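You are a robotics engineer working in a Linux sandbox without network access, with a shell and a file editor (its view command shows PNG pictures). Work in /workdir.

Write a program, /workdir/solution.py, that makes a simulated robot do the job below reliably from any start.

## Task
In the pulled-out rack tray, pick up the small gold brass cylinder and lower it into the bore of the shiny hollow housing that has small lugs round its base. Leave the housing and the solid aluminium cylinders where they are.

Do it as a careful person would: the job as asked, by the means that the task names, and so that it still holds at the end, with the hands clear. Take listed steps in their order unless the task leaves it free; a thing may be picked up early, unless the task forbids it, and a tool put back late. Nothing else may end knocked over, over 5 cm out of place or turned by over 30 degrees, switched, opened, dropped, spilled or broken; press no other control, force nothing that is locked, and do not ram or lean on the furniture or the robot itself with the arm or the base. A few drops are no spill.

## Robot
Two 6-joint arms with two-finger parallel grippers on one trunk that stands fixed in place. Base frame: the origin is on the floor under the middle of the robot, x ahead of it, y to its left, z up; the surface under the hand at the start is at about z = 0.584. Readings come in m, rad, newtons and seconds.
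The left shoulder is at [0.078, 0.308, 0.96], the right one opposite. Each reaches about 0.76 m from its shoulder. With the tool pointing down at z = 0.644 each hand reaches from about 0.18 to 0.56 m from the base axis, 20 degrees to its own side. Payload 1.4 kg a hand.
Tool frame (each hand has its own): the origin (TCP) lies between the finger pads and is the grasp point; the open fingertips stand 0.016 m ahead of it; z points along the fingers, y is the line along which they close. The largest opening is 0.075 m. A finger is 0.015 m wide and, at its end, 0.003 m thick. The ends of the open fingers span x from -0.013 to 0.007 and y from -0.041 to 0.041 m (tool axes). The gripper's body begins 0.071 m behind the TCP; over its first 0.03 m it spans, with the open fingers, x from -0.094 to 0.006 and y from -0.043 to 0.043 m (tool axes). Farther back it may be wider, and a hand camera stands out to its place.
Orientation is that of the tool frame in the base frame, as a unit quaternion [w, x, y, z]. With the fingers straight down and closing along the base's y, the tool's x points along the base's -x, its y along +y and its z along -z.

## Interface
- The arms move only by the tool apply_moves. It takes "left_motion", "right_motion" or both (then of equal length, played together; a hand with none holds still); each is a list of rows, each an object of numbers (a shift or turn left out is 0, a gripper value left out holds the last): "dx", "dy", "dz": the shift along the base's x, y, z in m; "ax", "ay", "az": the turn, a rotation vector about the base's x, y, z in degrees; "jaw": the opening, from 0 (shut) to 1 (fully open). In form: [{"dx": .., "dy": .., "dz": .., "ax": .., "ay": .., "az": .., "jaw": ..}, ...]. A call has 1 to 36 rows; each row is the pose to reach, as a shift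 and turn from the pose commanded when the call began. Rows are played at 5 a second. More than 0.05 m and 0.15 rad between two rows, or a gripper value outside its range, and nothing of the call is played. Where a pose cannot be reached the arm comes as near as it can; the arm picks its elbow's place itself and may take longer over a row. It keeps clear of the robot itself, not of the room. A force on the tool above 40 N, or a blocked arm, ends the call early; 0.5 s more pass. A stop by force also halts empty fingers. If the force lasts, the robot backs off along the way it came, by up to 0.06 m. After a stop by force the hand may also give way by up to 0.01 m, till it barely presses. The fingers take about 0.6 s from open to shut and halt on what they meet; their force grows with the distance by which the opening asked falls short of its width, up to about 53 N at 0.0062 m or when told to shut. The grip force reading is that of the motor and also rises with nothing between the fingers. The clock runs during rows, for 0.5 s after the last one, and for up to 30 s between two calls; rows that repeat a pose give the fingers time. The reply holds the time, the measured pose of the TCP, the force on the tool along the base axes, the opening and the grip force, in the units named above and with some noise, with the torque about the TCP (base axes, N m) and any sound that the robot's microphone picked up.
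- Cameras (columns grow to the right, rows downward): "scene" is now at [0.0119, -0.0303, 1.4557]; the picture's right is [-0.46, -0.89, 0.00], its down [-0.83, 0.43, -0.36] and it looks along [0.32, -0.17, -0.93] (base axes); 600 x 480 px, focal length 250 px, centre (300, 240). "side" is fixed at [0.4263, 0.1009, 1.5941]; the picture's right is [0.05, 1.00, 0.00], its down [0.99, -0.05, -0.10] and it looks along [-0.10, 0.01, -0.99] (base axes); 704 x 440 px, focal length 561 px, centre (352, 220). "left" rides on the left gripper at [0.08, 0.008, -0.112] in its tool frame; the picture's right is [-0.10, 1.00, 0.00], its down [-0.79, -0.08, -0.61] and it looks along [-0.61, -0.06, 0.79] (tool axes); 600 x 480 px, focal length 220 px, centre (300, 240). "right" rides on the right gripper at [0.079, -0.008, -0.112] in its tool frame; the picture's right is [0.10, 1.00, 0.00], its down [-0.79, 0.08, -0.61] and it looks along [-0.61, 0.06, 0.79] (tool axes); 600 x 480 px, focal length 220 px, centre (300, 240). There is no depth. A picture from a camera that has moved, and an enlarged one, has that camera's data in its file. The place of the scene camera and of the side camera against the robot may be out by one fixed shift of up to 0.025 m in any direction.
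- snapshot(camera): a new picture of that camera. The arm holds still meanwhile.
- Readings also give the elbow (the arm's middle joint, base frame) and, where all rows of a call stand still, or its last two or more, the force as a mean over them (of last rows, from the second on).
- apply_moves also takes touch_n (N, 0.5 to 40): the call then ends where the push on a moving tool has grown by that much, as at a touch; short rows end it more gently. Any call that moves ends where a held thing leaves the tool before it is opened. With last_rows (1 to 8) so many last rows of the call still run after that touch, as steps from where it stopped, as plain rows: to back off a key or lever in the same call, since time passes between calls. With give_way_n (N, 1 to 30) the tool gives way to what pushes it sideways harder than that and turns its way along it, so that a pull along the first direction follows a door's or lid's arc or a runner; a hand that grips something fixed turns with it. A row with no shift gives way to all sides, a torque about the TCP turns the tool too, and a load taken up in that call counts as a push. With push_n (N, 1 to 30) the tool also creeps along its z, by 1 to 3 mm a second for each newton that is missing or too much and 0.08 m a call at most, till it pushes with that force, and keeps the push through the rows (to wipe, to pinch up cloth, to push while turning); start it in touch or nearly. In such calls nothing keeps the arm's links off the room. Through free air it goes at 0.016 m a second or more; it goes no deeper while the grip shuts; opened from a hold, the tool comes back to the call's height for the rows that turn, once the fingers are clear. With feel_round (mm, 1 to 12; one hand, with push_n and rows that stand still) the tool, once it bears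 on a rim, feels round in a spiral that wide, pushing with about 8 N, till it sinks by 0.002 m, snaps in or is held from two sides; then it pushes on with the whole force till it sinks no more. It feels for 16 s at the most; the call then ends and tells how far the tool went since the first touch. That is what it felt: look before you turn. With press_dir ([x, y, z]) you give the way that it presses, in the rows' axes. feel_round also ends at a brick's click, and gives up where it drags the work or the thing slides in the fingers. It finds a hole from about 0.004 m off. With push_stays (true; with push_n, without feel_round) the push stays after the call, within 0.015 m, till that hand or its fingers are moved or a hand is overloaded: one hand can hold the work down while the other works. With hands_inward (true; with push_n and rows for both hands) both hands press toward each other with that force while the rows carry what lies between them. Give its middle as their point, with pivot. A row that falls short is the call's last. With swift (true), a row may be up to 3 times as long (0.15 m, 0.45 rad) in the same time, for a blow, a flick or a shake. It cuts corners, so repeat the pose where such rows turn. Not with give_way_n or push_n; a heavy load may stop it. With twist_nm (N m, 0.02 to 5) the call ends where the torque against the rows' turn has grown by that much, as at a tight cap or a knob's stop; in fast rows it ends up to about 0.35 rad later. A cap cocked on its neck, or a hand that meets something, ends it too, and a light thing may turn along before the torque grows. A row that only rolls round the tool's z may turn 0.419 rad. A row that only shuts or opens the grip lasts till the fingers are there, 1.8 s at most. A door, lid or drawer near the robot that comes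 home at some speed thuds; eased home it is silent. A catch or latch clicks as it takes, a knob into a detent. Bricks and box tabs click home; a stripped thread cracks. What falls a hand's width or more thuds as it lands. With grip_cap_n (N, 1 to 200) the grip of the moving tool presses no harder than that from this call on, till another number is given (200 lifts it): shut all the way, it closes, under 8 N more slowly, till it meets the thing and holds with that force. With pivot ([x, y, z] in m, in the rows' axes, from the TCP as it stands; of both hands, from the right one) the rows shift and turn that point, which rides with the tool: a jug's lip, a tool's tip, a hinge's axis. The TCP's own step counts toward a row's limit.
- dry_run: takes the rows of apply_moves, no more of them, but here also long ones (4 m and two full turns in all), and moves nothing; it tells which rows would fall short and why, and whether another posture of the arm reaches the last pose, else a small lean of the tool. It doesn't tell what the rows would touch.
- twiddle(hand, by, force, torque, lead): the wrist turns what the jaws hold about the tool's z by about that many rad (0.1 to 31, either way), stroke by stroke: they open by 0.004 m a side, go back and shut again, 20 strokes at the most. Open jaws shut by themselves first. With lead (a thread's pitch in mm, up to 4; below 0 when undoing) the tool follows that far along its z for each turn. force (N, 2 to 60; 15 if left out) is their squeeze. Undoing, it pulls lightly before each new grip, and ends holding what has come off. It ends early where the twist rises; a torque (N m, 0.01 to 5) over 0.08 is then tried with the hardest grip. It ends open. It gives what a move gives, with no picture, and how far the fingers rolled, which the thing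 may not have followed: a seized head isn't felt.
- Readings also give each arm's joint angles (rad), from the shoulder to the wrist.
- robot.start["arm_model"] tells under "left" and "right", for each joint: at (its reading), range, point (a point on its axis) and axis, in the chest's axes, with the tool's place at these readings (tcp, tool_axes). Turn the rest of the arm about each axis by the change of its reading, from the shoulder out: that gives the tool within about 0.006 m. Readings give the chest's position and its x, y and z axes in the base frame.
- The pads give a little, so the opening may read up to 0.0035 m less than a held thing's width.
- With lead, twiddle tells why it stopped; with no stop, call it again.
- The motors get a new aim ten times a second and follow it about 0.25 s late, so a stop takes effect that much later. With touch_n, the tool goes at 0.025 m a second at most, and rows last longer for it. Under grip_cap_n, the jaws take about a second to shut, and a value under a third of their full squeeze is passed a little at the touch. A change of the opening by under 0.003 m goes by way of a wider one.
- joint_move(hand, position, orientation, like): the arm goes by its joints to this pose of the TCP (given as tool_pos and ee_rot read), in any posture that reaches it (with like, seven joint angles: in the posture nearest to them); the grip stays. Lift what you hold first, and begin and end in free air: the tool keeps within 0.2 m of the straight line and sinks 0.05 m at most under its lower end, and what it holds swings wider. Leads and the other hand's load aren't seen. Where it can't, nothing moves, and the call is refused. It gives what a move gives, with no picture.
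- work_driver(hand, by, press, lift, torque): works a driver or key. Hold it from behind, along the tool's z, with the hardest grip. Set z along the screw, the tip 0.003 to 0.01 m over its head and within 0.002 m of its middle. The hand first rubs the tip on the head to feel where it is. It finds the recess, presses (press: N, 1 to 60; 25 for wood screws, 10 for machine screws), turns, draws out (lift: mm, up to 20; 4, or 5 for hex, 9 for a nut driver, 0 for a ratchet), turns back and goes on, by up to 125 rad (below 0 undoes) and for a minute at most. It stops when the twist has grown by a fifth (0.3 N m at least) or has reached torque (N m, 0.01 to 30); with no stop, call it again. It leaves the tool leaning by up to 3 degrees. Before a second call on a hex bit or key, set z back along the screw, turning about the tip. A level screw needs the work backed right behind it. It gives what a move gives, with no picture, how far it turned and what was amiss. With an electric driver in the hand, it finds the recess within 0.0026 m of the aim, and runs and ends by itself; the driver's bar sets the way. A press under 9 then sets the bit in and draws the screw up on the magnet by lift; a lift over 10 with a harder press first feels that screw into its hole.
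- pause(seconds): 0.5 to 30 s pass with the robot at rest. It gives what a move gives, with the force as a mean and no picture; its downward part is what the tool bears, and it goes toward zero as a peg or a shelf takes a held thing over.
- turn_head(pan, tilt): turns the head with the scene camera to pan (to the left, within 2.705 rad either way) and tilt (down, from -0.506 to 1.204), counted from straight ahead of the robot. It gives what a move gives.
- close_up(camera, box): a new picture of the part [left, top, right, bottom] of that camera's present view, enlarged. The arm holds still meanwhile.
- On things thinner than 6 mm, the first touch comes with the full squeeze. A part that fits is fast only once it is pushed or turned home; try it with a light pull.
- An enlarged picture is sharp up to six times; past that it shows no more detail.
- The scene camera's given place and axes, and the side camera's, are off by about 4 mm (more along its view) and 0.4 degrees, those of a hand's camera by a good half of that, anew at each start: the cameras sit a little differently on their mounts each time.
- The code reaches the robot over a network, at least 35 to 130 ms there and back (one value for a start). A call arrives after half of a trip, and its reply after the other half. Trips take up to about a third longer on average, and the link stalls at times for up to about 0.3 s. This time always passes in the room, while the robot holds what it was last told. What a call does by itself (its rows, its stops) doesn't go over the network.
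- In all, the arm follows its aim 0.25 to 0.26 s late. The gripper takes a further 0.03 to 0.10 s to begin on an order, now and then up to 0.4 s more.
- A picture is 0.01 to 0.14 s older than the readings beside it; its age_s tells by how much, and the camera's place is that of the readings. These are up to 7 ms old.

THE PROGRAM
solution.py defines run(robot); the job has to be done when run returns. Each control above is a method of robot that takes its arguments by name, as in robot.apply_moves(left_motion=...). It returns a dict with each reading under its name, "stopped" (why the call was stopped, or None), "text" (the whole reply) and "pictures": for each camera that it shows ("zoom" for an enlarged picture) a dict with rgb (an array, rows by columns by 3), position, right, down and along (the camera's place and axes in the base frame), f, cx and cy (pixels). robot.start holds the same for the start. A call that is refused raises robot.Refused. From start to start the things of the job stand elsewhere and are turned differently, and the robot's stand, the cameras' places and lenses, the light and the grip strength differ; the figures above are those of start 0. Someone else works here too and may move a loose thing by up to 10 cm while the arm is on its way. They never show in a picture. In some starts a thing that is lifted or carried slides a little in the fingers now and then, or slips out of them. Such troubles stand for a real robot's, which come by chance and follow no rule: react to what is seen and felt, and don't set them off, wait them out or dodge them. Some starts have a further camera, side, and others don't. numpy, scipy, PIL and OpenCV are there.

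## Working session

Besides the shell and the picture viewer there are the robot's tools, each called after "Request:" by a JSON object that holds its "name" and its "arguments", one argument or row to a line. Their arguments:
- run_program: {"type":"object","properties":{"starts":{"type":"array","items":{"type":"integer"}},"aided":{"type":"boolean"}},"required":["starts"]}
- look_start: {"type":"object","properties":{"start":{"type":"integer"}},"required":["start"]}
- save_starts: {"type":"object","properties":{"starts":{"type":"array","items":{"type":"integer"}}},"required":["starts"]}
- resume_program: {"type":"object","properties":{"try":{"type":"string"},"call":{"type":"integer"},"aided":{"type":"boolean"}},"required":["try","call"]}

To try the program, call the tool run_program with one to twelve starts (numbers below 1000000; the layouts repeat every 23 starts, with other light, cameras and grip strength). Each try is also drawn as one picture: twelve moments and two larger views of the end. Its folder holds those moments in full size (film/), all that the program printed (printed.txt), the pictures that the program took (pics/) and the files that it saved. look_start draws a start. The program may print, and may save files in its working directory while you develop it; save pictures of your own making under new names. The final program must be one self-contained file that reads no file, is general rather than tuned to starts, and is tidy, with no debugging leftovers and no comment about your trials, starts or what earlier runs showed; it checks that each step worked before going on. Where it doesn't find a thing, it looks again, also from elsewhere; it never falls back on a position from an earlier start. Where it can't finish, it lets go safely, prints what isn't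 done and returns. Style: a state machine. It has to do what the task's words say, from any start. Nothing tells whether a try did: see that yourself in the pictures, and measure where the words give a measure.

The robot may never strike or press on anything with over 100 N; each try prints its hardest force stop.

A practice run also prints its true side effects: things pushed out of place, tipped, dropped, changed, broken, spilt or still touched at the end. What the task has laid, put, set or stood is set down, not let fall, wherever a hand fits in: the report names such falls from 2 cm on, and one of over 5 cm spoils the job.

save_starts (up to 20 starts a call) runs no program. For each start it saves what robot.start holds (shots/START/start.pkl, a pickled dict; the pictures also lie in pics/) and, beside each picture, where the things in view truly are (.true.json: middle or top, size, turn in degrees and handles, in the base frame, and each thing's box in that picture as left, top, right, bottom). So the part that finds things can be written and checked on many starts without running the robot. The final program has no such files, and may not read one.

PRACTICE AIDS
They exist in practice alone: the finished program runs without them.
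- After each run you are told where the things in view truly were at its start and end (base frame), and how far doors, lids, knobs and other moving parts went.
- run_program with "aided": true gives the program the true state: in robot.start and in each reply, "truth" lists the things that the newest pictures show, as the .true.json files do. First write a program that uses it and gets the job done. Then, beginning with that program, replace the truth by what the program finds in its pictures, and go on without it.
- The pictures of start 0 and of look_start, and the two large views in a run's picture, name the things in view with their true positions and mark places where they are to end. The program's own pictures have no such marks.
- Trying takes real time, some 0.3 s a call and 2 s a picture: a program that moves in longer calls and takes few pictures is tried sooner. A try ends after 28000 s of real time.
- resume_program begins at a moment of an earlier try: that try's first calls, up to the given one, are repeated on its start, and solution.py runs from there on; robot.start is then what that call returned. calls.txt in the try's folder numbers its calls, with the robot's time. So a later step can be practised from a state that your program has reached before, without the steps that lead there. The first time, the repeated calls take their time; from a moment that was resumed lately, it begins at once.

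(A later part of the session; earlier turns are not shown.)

```bash
cd /workdir && ls && cat mk.sh lg.sh && wc -l main.py dev.py inj.py && sed -n 1,420p main.py
```

```text
ab.py
data.py
dev.py
exp1.py
exp2.py
exp3.py
exp4.py
exp5.py
fits.pkl
inj.py
lg.sh
lib0.py
main.py
main_v1.py
main_v2.py
main_v3.py
mk.sh
mont.py
pics
reachmap.py
rect.py
rel.py
runs
shots
solution.py
st1.py
start0
t1.py
t10.py
t11.py
t12.py
t13.py
t14.py
t15.py
t16.py
t2.py
t3.py
t4.py
t5.py
t6.py
t7.py
t8.py
t9.py
tools_show.py
v
vis.py
#!/bin/bash
# mk.sh [kind seed]
cd /workdir
if [ -z "$1" ]; then cat main.py dev.py > solution.py; else (cat main.py dev.py; echo "KIND, SEED = '$1', ${2:-0}"; cat inj.py) > solution.py; fi
python3 -c "import solution"
#!/bin/bash
# lg.sh folder [from-pattern]
sed -n "/${2:-INJECT}/,\$p" /workdir/runs/$1/log.txt | sed 's/stopped in row/stop/; s/ (right hand)//; s/the force on the tool changed by as much as was asked.*/TOUCH/' | cut -c1-170
 1194 main.py
   51 dev.py
   44 inj.py
 1289 total
"""Picks up the brass billet and lowers it into the bore of the lugged housing.

The tray is found first: it tells where the rack stands and which arm is the nearer.
The arm's readings are off by some degrees and it sags under the billet, so every
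fine move is worked out from close pictures of the working hand's camera: a model of
the billet or of the housing is fitted to the edges, which gives its place and its
axis against the hand. The axis of a standing thing also tells which way is up.
A billet that has slipped out and fallen over is first stood up again on bare mat.
"""
import math
from collections import Counter
from dataclasses import dataclass
from itertools import chain, product

import cv2
import numpy as np
from scipy.optimize import least_squares
from scipy.spatial.transform import Rotation

UP = np.array([0.0, 0.0, 1.0])

# The work (m).
MAT_Z, MAT_HALF = 0.584, np.array([0.51, 0.25])
BILLET_R, BILLET_H, BILLET_CHAMFER = 0.020, 0.055, 0.001
HOUSING_R, HOUSING_H, SEAT_DEPTH = 0.059, 0.056, 0.044
RIM_OUTER, RIM_INNER = 0.0340, 0.0296
# The housing's round edges as (radius, height over the rim), from the rim down.
BORE_PROFILE = [(RIM_INNER, 0), (0.0287, -0.0012), (0.0288, -0.0162), (0.0267, -0.0172),
                (0.0267, -SEAT_DEPTH), (0.0193, -SEAT_DEPTH), (0.0195, -HOUSING_H)]
OUTER_PROFILE = [(RIM_OUTER, 0), (0.0353, -0.0022), (0.0352, -0.0098), (0.0377, -0.0105),
                 (0.0375, -0.0150), (0.0503, -0.0420)]
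RIM_Z = MAT_Z + HOUSING_H

# The hand (m, degrees), in the tool frame.
TIP = np.array([-0.002, 0.0, 0.016])
CAMERA = np.array([0.08, 0.0, -0.112])
WRIST = np.array([0.0, 0.0, -0.24])
HAND_CORNERS = [(x, y, z) for x, z in ((-0.094, -0.071), (0.097, -0.099), (0.111, -0.117))
                for y in (-0.04, -0.02, 0, 0.02, 0.04)]
FULL_OPENING = 0.075
LEAN_RANGE = (-33, 52)

# The left arm (m), in the base frame; the right one is its mirror image.
SHOULDER = np.array([0.06, 0.30, 0.0])
EASY_REACH = np.array([0.38, 0.22, MAT_Z])
PARKING = np.array([0.30, 0.32, 0.97])
CLEAR_OF_CHEST_X = 0.33

# The way the job is done (m, N, degrees); heights are those of the fingertips.
GRIP_DEPTH = 0.014
SIDE_OPENING, RELEASE_OPENING = 0.064, 0.0435
CARRY_Z = RIM_Z + 0.025 + BILLET_H - GRIP_DEPTH
SEATED_Z = RIM_Z - SEAT_DEPTH + BILLET_H - GRIP_DEPTH
HIGH_LOOK_Z, LOW_LOOK_Z = 0.90, 0.80
SEARCH_HALF, HEAD_TILT = 0.36, 68
WRIST_TO_RACK, TRAVEL_TO_RACK = 0.125, 0.185
TOUCH_FORCE, BLOCKED_FORCE = 8, 16
UPRIGHT_TILT, SELF_RIGHTING_TILT, ASKEW_TILT = 45, 28, 15
REACH_MARGINS, AMPLE_ROOM = (0.015, 0.007, 0.0), 0.008
# Leans for the hand; with the awkward ones the billet hides much of the housing or is held askew.
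GOOD_LEANS, AWKWARD_LEANS = (12, 20, 27, 34, 4, -6), (-14, -24, 41)
# Places to look from, as a shift from the easiest spot along the tray and toward the rack, and a lean.
LOOKOUTS = [(0.02, -0.05, 0), (-0.02, -0.02, -20), (0.09, -0.10, 12), (0.04, 0.10, 5), (0.0, -0.17, 0)]


# ---------------------------------------------------------------- geometry

def unit(v):
    return v / np.linalg.norm(v, axis=-1, keepdims=True)


def across(v, axis=UP):
    """The part of v that is square to the axis."""
    return v - (v @ axis) * axis


def angle_between(a, b):
    return math.degrees(math.acos(np.clip(a @ b, -1.0, 1.0)))


def turn_about(axis, degrees):
    return Rotation.from_rotvec(np.asarray(axis, float) * math.radians(degrees)).as_matrix()


def turn_onto(a, b):
    """The shortest rotation that takes direction a to direction b."""
    normal = np.cross(a, b)
    return turn_about(normal / max(np.linalg.norm(normal), 1e-12), angle_between(a, b))


def frame_of(axis):
    """A right-handed frame whose z is this axis."""
    x = unit(np.cross(axis, np.eye(3)[np.argmin(np.abs(axis))]))
    return np.column_stack([x, np.cross(axis, x), axis])


def circle(radius, z, count):
    a = np.linspace(0, 2 * math.pi, count, endpoint=False)
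    return np.column_stack([radius * np.cos(a), radius * np.sin(a), np.full(count, z)])


def grid(middle, half, step, frame=np.eye(3)):
    """A square of points round the middle, on the plane of the frame's x and y."""
    ticks = np.arange(-round(half / step), round(half / step) + 1) * step
    return middle + ticks[:, None, None] * frame[:, 0] + ticks[None, :, None] * frame[:, 1]


def bearing(v):
    return math.degrees(math.atan2(v[1], v[0]))


def attitude(heading, lean):
    """The tool pointing down, its fingertips swung out by lean toward the heading (degrees)."""
    return turn_about(UP, heading) @ turn_about([0, 1, 0], -lean) @ np.diag([-1.0, 1.0, -1.0])


def lean_of(rotation):
    return math.degrees(math.atan2(-rotation[2, 0], -rotation[2, 2]))


def at_z(point, z):
    return np.array([point[0], point[1], z])


def apart(a, b, axis=UP):
    """The distance between two points, square to the axis."""
    return np.linalg.norm(across(a - b, axis))


@dataclass
class Sighting:
    """The billet's middle or the middle of the housing's rim, with its axis."""
    point: np.ndarray
    axis: np.ndarray
    support: float = 0.0

    def along(self, distance):
        return self.point + distance * self.axis

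    @property
    def tilt(self):
        return angle_between(self.axis, UP)

    @property
    def upright(self):
        return self.tilt < UPRIGHT_TILT


# ---------------------------------------------------------------- pictures

class View:
    """A picture with its camera."""

    def __init__(self, camera, picture):
        self.camera = camera
        self.eye = np.asarray(picture["position"], float)
        self.axes = np.array([picture[k] for k in ("right", "down", "along")], float)
        self.f = picture["f"]
        self.centre = np.array([picture["cx"], picture["cy"]]) - 0.5
        self.rgb = cv2.GaussianBlur(np.asarray(picture["rgb"], np.float32), (0, 0), 0.8)
        self.size = np.array(self.rgb.shape[1::-1])
        red, green, blue = cv2.split(self.rgb)
        self.yellow = np.minimum(red, green) - blue
        self.gold = self.yellow / (green + 12)
        self.gold -= max(float(np.percentile(self.gold, 35)), 0.0)
        self.light = np.log(self.rgb.mean(axis=2) + 20)

    def depth(self, points):
        return (points - self.eye) @ self.axes[2]

    def scale(self, point):
        """Pixels to the metre at that point."""
        return self.f / max(self.depth(point), 0.02)

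    def project(self, points):
        local = (points - self.eye) @ self.axes.T
        return self.centre + self.f * local[..., :2] / np.maximum(local[..., 2:], 1e-3)

    def at_height(self, pixel, z):
        ray = np.append((pixel - self.centre) / self.f, 1.0) @ self.axes
        return self.eye + ray * (z - self.eye[2]) / min(ray[2], -1e-3)

    def shows(self, pixels):
        return np.all((pixels >= 2) & (pixels <= self.size - 3), axis=-1)


def sample(image, pixels):
    pixels = pixels.astype(np.float32)
    return cv2.remap(image, pixels[..., 0], pixels[..., 1], cv2.INTER_LINEAR, borderMode=cv2.BORDER_REPLICATE)


def edge_profiles(image, pixels, normals, steps, band):
    """The image at these steps along each normal, averaged over a band to either side."""
    sideways = normals[:, None, ::-1] * [band, -band]
    lines = pixels[:, None] + steps[None, :, None] * normals[:, None]
    return np.mean([sample(image, lines + k * sideways) for k in (-1, -0.5, 0, 0.5, 1)], axis=0)


def strongest_edge(image, pixels, normals, reach, band):
    """Along each normal, the offset and the size of the image's steepest fall."""
    steps = np.arange(-math.ceil(reach) - 2, math.ceil(reach) + 2.01, 0.5)
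    profile = edge_profiles(image, pixels, normals, steps, band)
    fall, steps = profile[:, :-6] - profile[:, 6:], steps[3:-3]
    best = np.argmax((fall * np.exp(-0.5 * (steps / reach) ** 2))[:, 1:-1], axis=1) + 1
    before, peak, after = (fall[np.arange(len(pixels)), best + k] for k in (-1, 0, 1))
    shift = np.clip(0.5 * (before - after) / np.minimum(before - 2 * peak + after, -1e-6), -1, 1)
    return steps[best] + 0.5 * shift, peak


def fit_edges(view, guess, outline, stages, axis_sigma):
    """Shifts and tilts a round body till its outline lies on the picture's edges.

    Each stage names an image, the contrast of a clear edge in it and how far to search (m).
    The result's support is the share of the outline that ends on an edge.
    """
    body = guess
    for image, contrast, reach in stages:
        scale, frame = view.scale(body.point), frame_of(body.axis)
        points, normals = outline(body)
        if len(points) < 30:
            return Sighting(body.point, body.axis)
        pixels = view.project(points)
        offset, strength = strongest_edge(image, pixels, normals, max(reach * scale, 1.5), 0.0008 * scale)
        weight = view.shows(pixels) * np.clip(strength / contrast - 0.3, 0, 1)
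        targets = pixels + offset[:, None] * normals
        noise = max(0.25 * reach * scale, 0.6)

        def turn(x):
            return Rotation.from_rotvec(frame[:, :2] @ x[3:]).as_matrix()

        def misses(x):
            moved = body.point + x[:3] + (points - body.point) @ turn(x).T
            return np.sum((view.project(moved) - targets) * normals, axis=1)

        def residuals(x):
            miss = misses(x) / noise
            tilt = (turn(x) @ body.axis - guess.axis) / math.radians(axis_sigma)
            return np.concatenate([0.4 * weight * np.sign(miss) * np.sqrt(np.log1p(miss ** 2)), tilt, x[:3] / 0.03])

        x = least_squares(residuals, np.zeros(5), x_scale=[1e-3] * 3 + [0.02] * 2, max_nfev=15).x
        on_edge = (weight > 0.2) & (np.abs(misses(x)) < max(0.0005 * scale, 1.0))
        body = Sighting(body.point + x[:3], turn(x) @ body.axis, float(on_edge.mean()))
    return body


# ---------------------------------------------------------------- the billet in a picture

BILLET_EDGES = np.vstack([circle(BILLET_R - inset, end * (BILLET_H / 2 - BILLET_CHAMFER + inset), 72)
                          for end in (-1, 1) for inset in (0, BILLET_CHAMFER)])


def billet_points(billet):
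    return billet.point + BILLET_EDGES @ frame_of(billet.axis).T


def seated_in(housing):
    return Sighting(housing.along(BILLET_H / 2 - SEAT_DEPTH), housing.axis)


def in_bore(point, housing):
    """Whether the point is in the housing's bore or over it."""
    return housing is not None and apart(point, housing.point, housing.axis) < RIM_OUTER


def billet_outline(view, billet, housing=None, count=140):
    """Points on the billet's silhouette that the housing leaves in view, with their outward normals."""
    points = billet_points(billet)
    pixels = view.project(points)
    hull = cv2.convexHull(pixels.astype(np.float32), returnPoints=False).ravel()
    hull = np.append(hull, hull[0])
    sides = np.diff(pixels[hull], axis=0)
    way = np.append(0, np.cumsum(np.linalg.norm(sides, axis=1)))
    stops = (np.arange(count) + 0.5) / count * way[-1]
    points = np.column_stack([np.interp(stops, way, points[hull, k]) for k in range(3)])
    normals = unit(sides[np.searchsorted(way, stops) - 1][:, ::-1] * [1, -1])
    normals *= np.sign(np.sum(normals * (view.project(points) - pixels.mean(axis=0)), axis=1))[:, None]
    seen = np.ones(count, bool) if housing is None else ~hidden_by(view, housing, points)
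    return points[seen], normals[seen]


def gold_patches(view):
    """The pixels of each gold patch, largest first."""
    mask = cv2.morphologyEx((view.gold > 0.19).astype(np.uint8), cv2.MORPH_OPEN, np.ones((3, 3), np.uint8))
    mask = cv2.morphologyEx(mask, cv2.MORPH_CLOSE, np.ones((5, 5), np.uint8))
    _, labels, stats, _ = cv2.connectedComponentsWithStats(mask)
    areas = stats[1:, cv2.CC_STAT_AREA]
    patches = (labels == k + 1 for k in np.argsort(-areas)[:12] if areas[k] >= 25)
    return [np.argwhere(patch)[:, ::-1] for patch in patches if np.percentile(view.gold[patch], 90) > 0.28]


def fit_patch(view, patch, guess, axis_sigma):
    """A rough pose of the billet, from how far its patch extends in each direction."""
    ways = circle(1, 0, 36)[:, :2].T
    extent = (patch @ ways).max(axis=0)
    frame, noise = frame_of(guess.axis), max(0.001 * view.scale(guess.point), 1.0)

    def pose(x):
        return guess.point + x[:3], Rotation.from_rotvec(frame[:, :2] @ x[3:]).as_matrix() @ frame

    def residuals(x):
        middle, turned = pose(x)
        miss = (view.project(middle + BILLET_EDGES[::3] @ turned.T) @ ways).max(axis=0) - extent
        return np.concatenate([miss / noise, x[3:] / math.radians(axis_sigma), x[:3] / 0.04])

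    x = least_squares(residuals, np.zeros(5), x_scale=[1e-3] * 3 + [0.02] * 2, loss="soft_l1", max_nfev=30).x
    middle, turned = pose(x)
    return Sighting(middle, turned[:, 2])


def fit_billet(view, guess, axis_sigma, housing=None):
    stages = [(view.gold, 0.1, reach) for reach in (0.005, 0.003, 0.0015)]
    stages += [(view.yellow, 8, reach) for reach in (0.001, 0.0006, 0.0006)]
    return fit_edges(view, guess, lambda body: billet_outline(view, body, housing), stages, axis_sigma)


def loose_billet(view, near, housing=None):
    """The best fit of a standing, a lying or a seated billet to the gold at that place."""
    middle, reach = view.project(near), 0.045 * view.scale(near)
    patches = [p for p in gold_patches(view) if np.linalg.norm(p.mean(axis=0) - middle) < reach]
    if not patches:
        return None
    patch = np.vstack([p for p in patches if len(p) > 0.1 * len(patches[0])])
    fits = [fit_billet(view, seated_in(housing), 6, housing)] if in_bore(near, housing) else []
    for axis in [UP, *circle(1, 0, 8)[:4]]:
        if not any(fit.support > 0.85 for fit in fits):
            rough = fit_patch(view, patch, Sighting(near, axis), 6 if axis is UP else 25)
            fits.append(fit_billet(view, rough, 8, housing))
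    best = max(fits, key=lambda fit: fit.support)
    return Sighting(best.point, best.axis * math.copysign(1, best.axis[2]), best.support)


# ---------------------------------------------------------------- the housing in a picture

def ring_candidates(view, middle, axis, half, step):
    """Places on a plane where a bright ring of the rim's size lies, best first."""
    points = grid(middle, half + 0.04, step, turn_onto(UP, axis))
    pixels = view.project(points)
    blur = np.clip(0.4 * step * view.scale(middle), 0.1, 3.0)
    flat = cv2.GaussianBlur(sample(cv2.GaussianBlur(view.light, (0, 0), blur), pixels), (0, 0), 0.8)
    slope = np.array(np.gradient(flat))
    slope *= (view.shows(pixels) & (view.depth(points) > 0.03)) / np.maximum(np.hypot(*slope), 0.03)

    ticks = np.arange(-round(0.04 / step), round(0.04 / step) + 1) * step
    out = np.array(np.meshgrid(ticks, ticks, indexing="ij"))
    radius = np.hypot(*out) + 1e-9

    def rising_outward(edge):
        band = np.exp(-0.5 * ((radius - edge) / (0.6 * step)) ** 2)
        kernels = out / radius * band / band.sum()
        return sum(cv2.filter2D(slope[k], -1, kernels[k], borderType=cv2.BORDER_CONSTANT) for k in (0, 1))

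    score = np.max([np.sqrt(np.maximum(rising_outward(RIM_INNER * size), 0)
                            * np.maximum(-rising_outward(RIM_OUTER * size), 0))
                    for size in (0.94, 0.97, 1.0, 1.03, 1.06)], axis=0)
    peaks = np.argwhere((score == cv2.dilate(score, np.ones((25, 25)))) & (score > 0.3))
    return sorted((Sighting(points[i, j], axis, float(score[i, j])) for i, j in peaks), key=lambda s: -s.support)


def passes_at(view, points, housing, z):
    """How far from the housing's axis the sight line to each point crosses the level z."""
    height, eye_height = (points - housing.point) @ housing.axis, (view.eye - housing.point) @ housing.axis
    crossing = points + (view.eye - points) * ((z - height) / (eye_height - height))[:, None]
    return np.linalg.norm(crossing - housing.along(z), axis=1)


def hidden_by(view, housing, points):
    """Which of the points the housing hides, be they in its bore or behind it."""
    height = (points - housing.point) @ housing.axis
    inside = np.linalg.norm(points - housing.point - np.outer(height, housing.axis), axis=1) < RIM_OUTER
    at_rim = passes_at(view, points, housing, 0)
    return (height < 0) & np.where(inside, at_rim > RIM_INNER - 0.002, at_rim < RIM_OUTER + 0.004)


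def housing_outline(view, housing):
    """Points on the housing's visible round edges, with their normals in the picture."""
    frame = frame_of(housing.axis)
    all_points, all_normals = [], []
    for profile, side in ((BORE_PROFILE, -1), (OUTER_PROFILE, 1)):
        for k, (radius, z) in enumerate(profile):
            points = housing.point + circle(radius, z, 90) @ frame.T
            pixels = view.project(points)
            seen = view.shows(pixels)
            for upper_radius, upper_z in profile[:k]:
                seen &= side * (passes_at(view, points, housing, upper_z) - upper_radius) > 0.0003
            normals = unit((np.roll(pixels, -1, axis=0) - np.roll(pixels, 1, axis=0))[:, ::-1] * [1, -1])
            all_points.append(points[seen])
            all_normals.append(normals[seen])
    return np.vstack(all_points), np.vstack(all_normals)


def fit_housing(view, guess, axis_sigma):
    """Searches round the guess for the pose that lays the most of the housing's edges on edges.

    The metal mirrors the room, so an edge may go either way in brightness or only in colour.
    """
    covered = np.zeros(view.light.shape, np.uint8)
    for patch in gold_patches(view)[:1]:
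        cv2.fillConvexPoly(covered, cv2.convexHull(patch.astype(np.int32)), 1)
    colour = np.log(view.rgb + 20)
    draws = np.random.default_rng(0).standard_normal((8000, 5))
    housing, support = guess, 0.0
    for spread in (1.0, 0.3):
        points, normals = housing_outline(view, housing)
        free = sample(covered, view.project(points)[None])[0] == 0 if len(points) else []
        if np.sum(free) < 120:
            return Sighting(guess.point, guess.axis)
        points, normals = points[free], normals[free]
        pixels, scale = view.project(points), view.scale(housing.point)

        reach = math.ceil(0.008 * scale)
        profile = edge_profiles(colour, pixels, normals, np.arange(-reach - 1, reach + 1.01, 0.5), 0.001 * scale)
        edges = np.linalg.norm(profile[:, 4:] - profile[:, :-4], axis=2)
        edges = edges / (edges + 0.08) - 0.25
        edges[:, [0, -1]] = 0

        # Five ways to move: across and along the sight line, and two tilts.
        shifts = (frame_of(unit(housing.point - view.eye)) * [0.0012, 0.0012, 0.025 * view.depth(housing.point)]).T
        tilts = frame_of(housing.axis).T[:2] * math.radians(axis_sigma)
        motions = [np.broadcast_to(shift, points.shape) for shift in shifts]
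        motions += [np.cross(tilt, points - housing.point) for tilt in tilts]
```

```bash
cd /workdir && sed -n 420,820p main.py
```

```text
        motions += [np.cross(tilt, points - housing.point) for tilt in tilts]
        slides = np.array([np.sum((view.project(points + 0.1 * m) - pixels) * normals, axis=1) * 10 for m in motions])

        def edge_share(x):
            columns = np.clip(np.rint(2 * (x @ slides + reach)).astype(int), 0, edges.shape[1] - 1)
            return edges[np.arange(len(points)), columns].mean(axis=1)

        def merit(x):
            tilt = (housing.axis + np.cross(x[:, 3:] @ tilts, housing.axis) - guess.axis) / math.radians(axis_sigma)
            return edge_share(x) - 0.003 * np.sum(tilt ** 2, axis=1)

        tried = spread * draws
        for step in (0.2, 0.1, 0.05, 0.025):
            best = tried[np.argsort(-merit(tried))[:20]]
            tried = np.vstack([best, np.repeat(best, 60, axis=0) + step * np.roll(draws, len(tried), axis=1)[:1200]])
        x = tried[np.argmax(merit(tried))]
        support = float(edge_share(x[None])[0]) + 0.25
        housing = Sighting(housing.point + x[:3] @ shifts, Rotation.from_rotvec(x[3:] @ tilts).apply(housing.axis))
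    return Sighting(housing.point, housing.axis, support)


# ---------------------------------------------------------------- the tray in a picture

@dataclass
class Tray:
    """The middle of the tray's mat, and two directions: away along the tray, and toward the rack."""
    middle: np.ndarray
    axes: np.ndarray

    @property
    def near_half(self):
        return self.middle - MAT_HALF[0] / 2 * self.axes[0]

    def holds(self, point):
        return np.all(np.abs(self.axes @ (point - self.middle)) < MAT_HALF + 0.06)

    def to_rack(self, point):
        return MAT_HALF[1] - self.axes[1] @ (point - self.middle)

    def nearest(self, point, inset):
        """The nearest place that lies that far in from the mat's edges, and well clear of the rack."""
        local = np.clip(self.axes @ (point - self.middle), inset - MAT_HALF, MAT_HALF - [inset, TRAVEL_TO_RACK])
        return self.middle + local @ self.axes


def mat_votes(view, points):
    """Above zero where the picture shows the mat's dark red, below zero where it shows something else."""
    red, green, _ = cv2.split(np.log(cv2.GaussianBlur(view.rgb, (0, 0), 1.5) + 20))
    hue = red - green - np.percentile(red - green, 35)
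    votes = ((hue > 0.055) & (hue < 0.25) & (green < math.log(110))).astype(np.float32) - 0.4
    if view.camera != "scene":
        behind_fingers = votes[round(0.42 * len(votes)):]
        behind_fingers[behind_fingers < 0] = 0
    pixels = view.project(points)
    return sample(votes, pixels) * (view.shows(pixels) & (view.depth(points) > 0.05))


def find_tray(views):
    """Lays a rectangle of the mat's size over what these views show of it; None if it fits badly."""
    step = 0.01
    cells, offsets = grid(np.array([0.5, 0, MAT_Z]), 1.0, step), grid(np.zeros(3), 0.62, step)
    votes = np.mean([mat_votes(view, cells) for view in views], axis=0) * step ** 2
    tray, best = None, 0.06
    for heading in range(-60, 61, 3):
        along, left = turn_about(UP, heading).T[:2]
        outside = np.max(np.abs(offsets @ np.column_stack([along, left])) - MAT_HALF, axis=2)
        kernel = np.interp(outside, [-0.01, 0.01, 0.04, 0.05], [1, -1, -1, 0])
        score = cv2.filter2D(votes, -1, kernel, borderType=cv2.BORDER_CONSTANT)
        if score.max() > best:
            middle = cells[np.unravel_index(np.argmax(score), score.shape)]
            # The rack stands at the long side that is farther from the robot.
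            tray, best = Tray(middle, np.array([along, math.copysign(1, middle @ left) * left])), score.max()
    return tray


class Floor:
    """Where the tray's mat was seen to lie bare; its red flecks tell it from all else."""

    CELL = 0.002

    def __init__(self, tray):
        self.cells = grid(tray.near_half, SEARCH_HALF, self.CELL)
        self.bare = np.zeros(self.cells.shape[:2], bool)
        self.rooms = np.zeros(self.bare.shape, np.float32)

    def distance_to(self, mask):
        return cv2.distanceTransform((~mask).astype(np.uint8), cv2.DIST_L2, 5) * self.CELL

    def add(self, view):
        red, green, blue = cv2.split(np.log(view.rgb + 20))
        hue = red - np.maximum(green, blue) - np.maximum(green - blue, 0)
        flecks = np.minimum(np.abs(hue - cv2.GaussianBlur(hue, (0, 0), 2.5)), 0.035)
        pixels = view.project(self.cells)
        flecked = sample(cv2.GaussianBlur(flecks, (0, 0), 2.5), pixels) > 0.012
        self.bare |= view.shows(pixels) & (flecked | (sample(view.gold, pixels) > 0.19))
        self.rooms = self.distance_to(self.distance_to(self.bare) > 0.012) - 0.016

    def room(self, points):
        """How far it is from under each point to the end of the bare mat."""
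        return sample(self.rooms, (points - self.cells[0, 0])[None, :, 1::-1] / self.CELL)[0]


# ---------------------------------------------------------------- looking

class Eyes:
    """Takes pictures and finds the two things in them."""

    def __init__(self, robot):
        self.robot = robot

    def look(self, camera):
        return View(camera, self.robot.snapshot(camera=camera)["pictures"][camera])

    def close_up(self, view, points):
        """An enlarged picture round these points."""
        pixels = np.clip(view.project(points), 0, view.size)
        low, high = pixels.min(axis=0), pixels.max(axis=0)
        half = view.size / 2 * np.clip(np.max(1.3 * (high - low) / view.size), 1 / 6, 0.95)
        middle = np.clip((low + high) / 2, half, view.size - half)
        box = [int(v) for v in np.concatenate([middle - half, middle + half])]
        return View(view.camera, self.robot.close_up(camera=view.camera, box=box)["pictures"]["zoom"])

    def find_billet(self, view, tray, housing=None):
        """The billet anywhere on the tray, or None; the housing, if given, may hide some of it."""
        for patch in gold_patches(view):
            near = view.at_height(patch.mean(axis=0), MAT_Z + BILLET_H / 2)
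            size = math.sqrt(len(patch)) / view.scale(near)
            if not (tray.holds(near) and 0.02 < size < 0.15):
                continue
            ball = near + 0.04 * np.vstack([np.eye(3), -np.eye(3)])
            billet = loose_billet(self.close_up(view, ball), near, housing)
            if billet and billet.support > 0.6 and -0.04 < billet.point[2] - MAT_Z < 0.13:
                return billet
        return None

    def housing_at(self, view, rings, axis_sigma, least_support):
        """The housing at one of the two best of these rings, or None."""
        for ring in rings[:2]:
            near = self.close_up(view, ring.point + circle(RIM_OUTER + 0.004, 0, 12))
            sharper = ring_candidates(near, ring.point, ring.axis, 0.008, 0.001)
            housing = fit_housing(near, sharper[0] if sharper else ring, axis_sigma)
            if housing.support > least_support and abs(housing.point[2] - ring.point[2]) < 0.05:
                return housing
        return None

    def find_housing(self, view, tray):
        """The housing anywhere on the near part of the tray, or None."""
        rings = ring_candidates(view, at_z(tray.near_half, RIM_Z), UP, SEARCH_HALF, 0.0015)
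        return self.housing_at(view, [ring for ring in rings if tray.holds(ring.point)], 6, 0.55)

    def follow_housing(self, view, expected):
        """The housing close to where it is expected, or None."""
        return self.housing_at(view, ring_candidates(view, expected.point, expected.axis, 0.14, 0.0012), 3, 0.45)

    def follow_billet(self, view, expected, housing=None):
        """The billet close to where it is expected, in the fingers or in the bore, or None."""
        near = self.close_up(view, billet_points(expected))
        billet = fit_billet(near, expected, 3, housing)
        for drop in (0.008, 0.016):
            if billet.support < 0.6:
                lower = fit_billet(near, Sighting(expected.along(-drop), expected.axis), 6, housing)
                billet = max(billet, lower, key=lambda fit: fit.support)
        rough = loose_billet(view, expected.point, housing) if billet.support < 0.6 else None
        if rough:
            rough.axis *= math.copysign(1, rough.axis @ expected.axis)
            shifted = fit_billet(self.close_up(view, billet_points(rough)), rough, 6, housing)
            billet = max(billet, shifted, key=lambda fit: fit.support)
        return billet if billet.support > 0.5 else None


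# ---------------------------------------------------------------- the arms

class Hand:
    """One arm. A pose is the place of the fingertips' middle with the tool's rotation."""

    def __init__(self, robot, side):
        self.robot, self.side = robot, side
        self.outward = 1 if side == "left" else -1
        self.squeezing = False
        self.read(robot.start)

    def read(self, reply):
        w, x, y, z = reply[f"{self.side}_ee_rot"]
        self.rotation = Rotation.from_quat([x, y, z, w]).as_matrix()
        self.position = np.asarray(reply[f"{self.side}_tool_pos"], float)
        self.tip = self.position + self.rotation @ TIP
        self.opening = reply[f"{self.side}_grip_width"]
        self.stopped = reply["stopped"]
        self.pressing = reply[f"{self.side}_force"][2] > BLOCKED_FORCE

    def holds_billet(self):
        return self.squeezing and any(-0.005 < self.opening - width < 0.003 for width in (2 * BILLET_R, BILLET_H))

    def own(self, point):
        """This arm's counterpart of a place given for the left one."""
        return point * [1, self.outward, 1]

    def reach_to(self, point):
        """The level way from the shoulder to the point."""
        return across(point - self.own(SHOULDER))

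    def facing(self, point):
        return bearing(self.reach_to(point))

    def against_sag(self, tip, rotation):
        """The pose to command so that the hand is at this one once it bears the billet."""
        out = self.reach_to(tip)
        reach = np.linalg.norm(out)
        raised = turn_about(np.cross(unit(out), UP), 8 * reach) @ rotation
        return tip + 0.045 * out + 0.125 * reach ** 2 * UP, raised

    def step_to(self, tip, rotation):
        """The shift and turn to command so that the readings come to this pose."""
        poses = [(self.tip, self.rotation), (tip, rotation)]
        if self.holds_billet():
            poses = [self.against_sag(*pose) for pose in poses]
        (tip0, rotation0), (tip1, rotation1) = poses
        turn = Rotation.from_matrix(rotation1 @ rotation0.T).as_rotvec(degrees=True)
        return np.concatenate([tip1 - tip0 - (rotation1 - rotation0) @ TIP, turn])

    def rows(self, steps, **jaw):
        rows = [dict(zip(("dx", "dy", "dz", "ax", "ay", "az"), map(float, step)), **jaw) for step in steps]
        return {f"{self.side}_motion": rows}

    def passes(self, poses):
        """Whether the arm can go straight from one of these poses to the next."""
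        reply = self.robot.dry_run(**self.rows([self.step_to(*pose) for pose in poses]))
        return "fall short" not in reply["text"]

    def detour(self, tip, rotation):
        """Poses on a way there on which the hand turns only well clear of the robot's chest."""
        first, last = (np.maximum(point, [CLEAR_OF_CHEST_X, -np.inf, -np.inf]) for point in (self.tip, tip))
        middle, lean = (first + last) / 2, (lean_of(self.rotation) + lean_of(rotation)) / 2
        return [(first, self.rotation), (middle, attitude(self.facing(middle), lean)), (last, rotation)]

    def reaches(self, poses):
        return self.passes(poses) or self.passes(self.detour(*poses[0]) + poses)

    def move(self, tip, rotation=None, pace=0.025, **options):
        """Goes straight there, by about pace a row, easing in and out."""
        step = self.step_to(tip, self.rotation if rotation is None else rotation)
        length, angle = np.linalg.norm(step[:3]), np.linalg.norm(step[3:])
        count = int(np.clip(math.ceil(max(length / pace, angle / 5)), 1, 35))
        shares = np.linspace(0, 1, count + 1)[1:]
        if "touch_n" not in options:
            shares = np.append(shares - 0.06 * np.sin(2 * math.pi * shares), 1.0)
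        self.read(self.robot.apply_moves(**self.rows(np.outer(shares, step)), **options))

    def settle(self, tip, rotation, within=0.003, **options):
        """Goes there, and corrects what the soft joints leave over."""
        self.move(tip, rotation, **options)
        if not (self.stopped or self.pressing) and within < np.linalg.norm(tip - self.tip) < 0.03:
            self.move(tip, rotation, **options)

    def travel(self, tip, rotation):
        """Goes there through free air, by the detour if the straight way is barred."""
        for pose in [] if self.passes([(tip, rotation)]) else self.detour(tip, rotation):
            self.move(*pose)
            if self.stopped:
                return
        self.settle(tip, rotation, within=0.008, pace=0.02 if self.holds_billet() else 0.025)

    def rise(self, z=CARRY_Z):
        if self.tip[2] < z - 0.005:
            self.move(at_z(self.tip, z), pace=0.015)

    def lower_by_feel(self, z):
        self.move(at_z(self.tip, z), pace=0.004, touch_n=TOUCH_FORCE)

    def set_opening(self, opening):
        self.squeezing = opening == 0
        self.read(self.robot.apply_moves(**self.rows(np.zeros((4, 6)), jaw=opening / FULL_OPENING)))


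def hand_points(tip, rotation, opening):
    """Points on the fingers as they are open and as they shut, on the gripper's body and on the camera."""
    fingers = [(x, side * y, TIP[2] - back)
               for back in (0, 0.015, 0.03, 0.045, 0.06) for x in (0.006, -0.002, -0.01 - back) for side in (-1, 1)
               for y in (BILLET_R, opening / 2 + 0.003 + 0.24 * back)]
    return tip + (np.array(fingers + HAND_CORNERS) - TIP) @ rotation.T


@dataclass(frozen=True)
class Grasp:
    """A way to take the billet: across its round side, or by its two ends."""
    heading: float
    lean: float
    by_ends: bool = False

    @property
    def opening(self):
        return FULL_OPENING if self.by_ends else SIDE_OPENING

    def resembles(self, other):
        return math.cos(math.radians(self.heading - other.heading)) > 0.8 and abs(self.lean - other.lean) < 13

    def pose(self, billet):
        """The hand's pose on this billet, with the fingers square to what they press."""
        rotation = attitude(self.heading, self.lean)
        closing = rotation[:, 1]
        square = unit((closing @ billet.axis) * billet.axis if self.by_ends else across(closing, billet.axis))
        if billet.upright:
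            tip = billet.along(BILLET_H / 2 - GRIP_DEPTH)
        else:
            ahead = turn_about(UP, self.heading)[:, 0] @ billet.axis
            toward_top = 0 if self.by_ends else math.copysign(0.008, ahead if billet.tilt > 70 else 1)
            tip = billet.along(toward_top) - 0.009 * across(UP, billet.axis)
        return tip, turn_onto(closing, square) @ rotation


def righting_grasps(billet):
    """The grasps with which the hand can stand a fallen billet up."""
    return [Grasp(bearing(billet.axis) + turn, lean) for lean in (LEAN_RANGE[0], -24) for turn in (0, 180)]


def shifting_grasps(billet):
    """The grasps that only serve to move a fallen billet to a better place."""
    turns = (0, 180, 90, -90) if billet.tilt > 75 else (0, 180)
    return [Grasp(bearing(billet.axis) + turn, lean, by_ends=abs(turn) == 90)
            for lean in (0, -14, 12, 24, -24, -33, 36) for turn in turns]


# ---------------------------------------------------------------- the job

class Job:
    """A state machine: each state checks its own result and returns the next state."""

    MOST_VISITS = 14

    def __init__(self, robot):
        self.robot = robot
        self.eyes = Eyes(robot)
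        self.hand, self.idle_hand = Hand(robot, "right"), Hand(robot, "left")
        self.tray = self.floor = self.billet = self.housing = self.held = self.grasp = None
        self.failed_grasps = []
        self.done, self.trouble = False, ""

    def run(self):
        state, visits = self.locate, Counter()
        while state:
            visits[state] += 1
            try:
                if visits[state] > self.MOST_VISITS:
                    state = self.fail(f"the step '{state.__name__}' failed again and again")
                state = state()
            except self.robot.Refused as refusal:
                state = None if self.trouble else self.fail(f"the robot refused a call ({refusal})")
        print("Done: the brass cylinder stands in the housing's bore." if self.done else
              f"Not done: the brass cylinder was not seen seated in the housing's bore, because {self.trouble}.")

    def fail(self, trouble):
        self.trouble = trouble
        return self.give_up

    def try_other_grasp(self, state):
        self.failed_grasps.append((self.grasp, self.billet.point))
        return state

    def change_hands(self):
        self.hand, self.idle_hand = self.idle_hand, self.hand
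        return self.make_room

    # -- seeing

    def look(self):
        return self.eyes.look(self.hand.side)

    def levelled(self, point, up):
        """A point seen by the hand's camera, rid of the tilt in the hand's readings."""
        return self.hand.tip + turn_onto(up, UP) @ (point - self.hand.tip)

    def go_to_lookout(self, lookout, height):
        *shift, lean = lookout
        spot = self.tray.nearest(self.easy_spot() + shift @ self.tray.axes, 0)
        self.hand.rise()
        self.hand.travel(at_z(spot, height), attitude(self.hand.facing(spot), lean))

    def views(self, height):
        """Ever new views of the tray, the hand's from about that height."""
        if self.hand.tip[2] > height - 0.05:
            yield self.look()
        for k, lookout in enumerate(LOOKOUTS):
            self.go_to_lookout(lookout, height)
            yield self.look()
            if k:
                yield self.eyes.look("scene")

    def held_billet(self):
        """Where the billet should be, if it sits in the fingers as last seen."""
        return Sighting(self.hand.position + self.hand.rotation @ self.held.point, self.hand.rotation @ self.held.axis)

    def note_held(self, billet):
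        self.held = Sighting((billet.point - self.hand.position) @ self.hand.rotation, billet.axis @ self.hand.rotation)

    def see_held(self, view, housing=None):
        billet = self.eyes.follow_billet(view, self.held_billet(), housing)
        if billet:
            self.note_held(billet)
        return self.held_billet()

    def see_housing_below(self, view, may_be_hidden=False):
```

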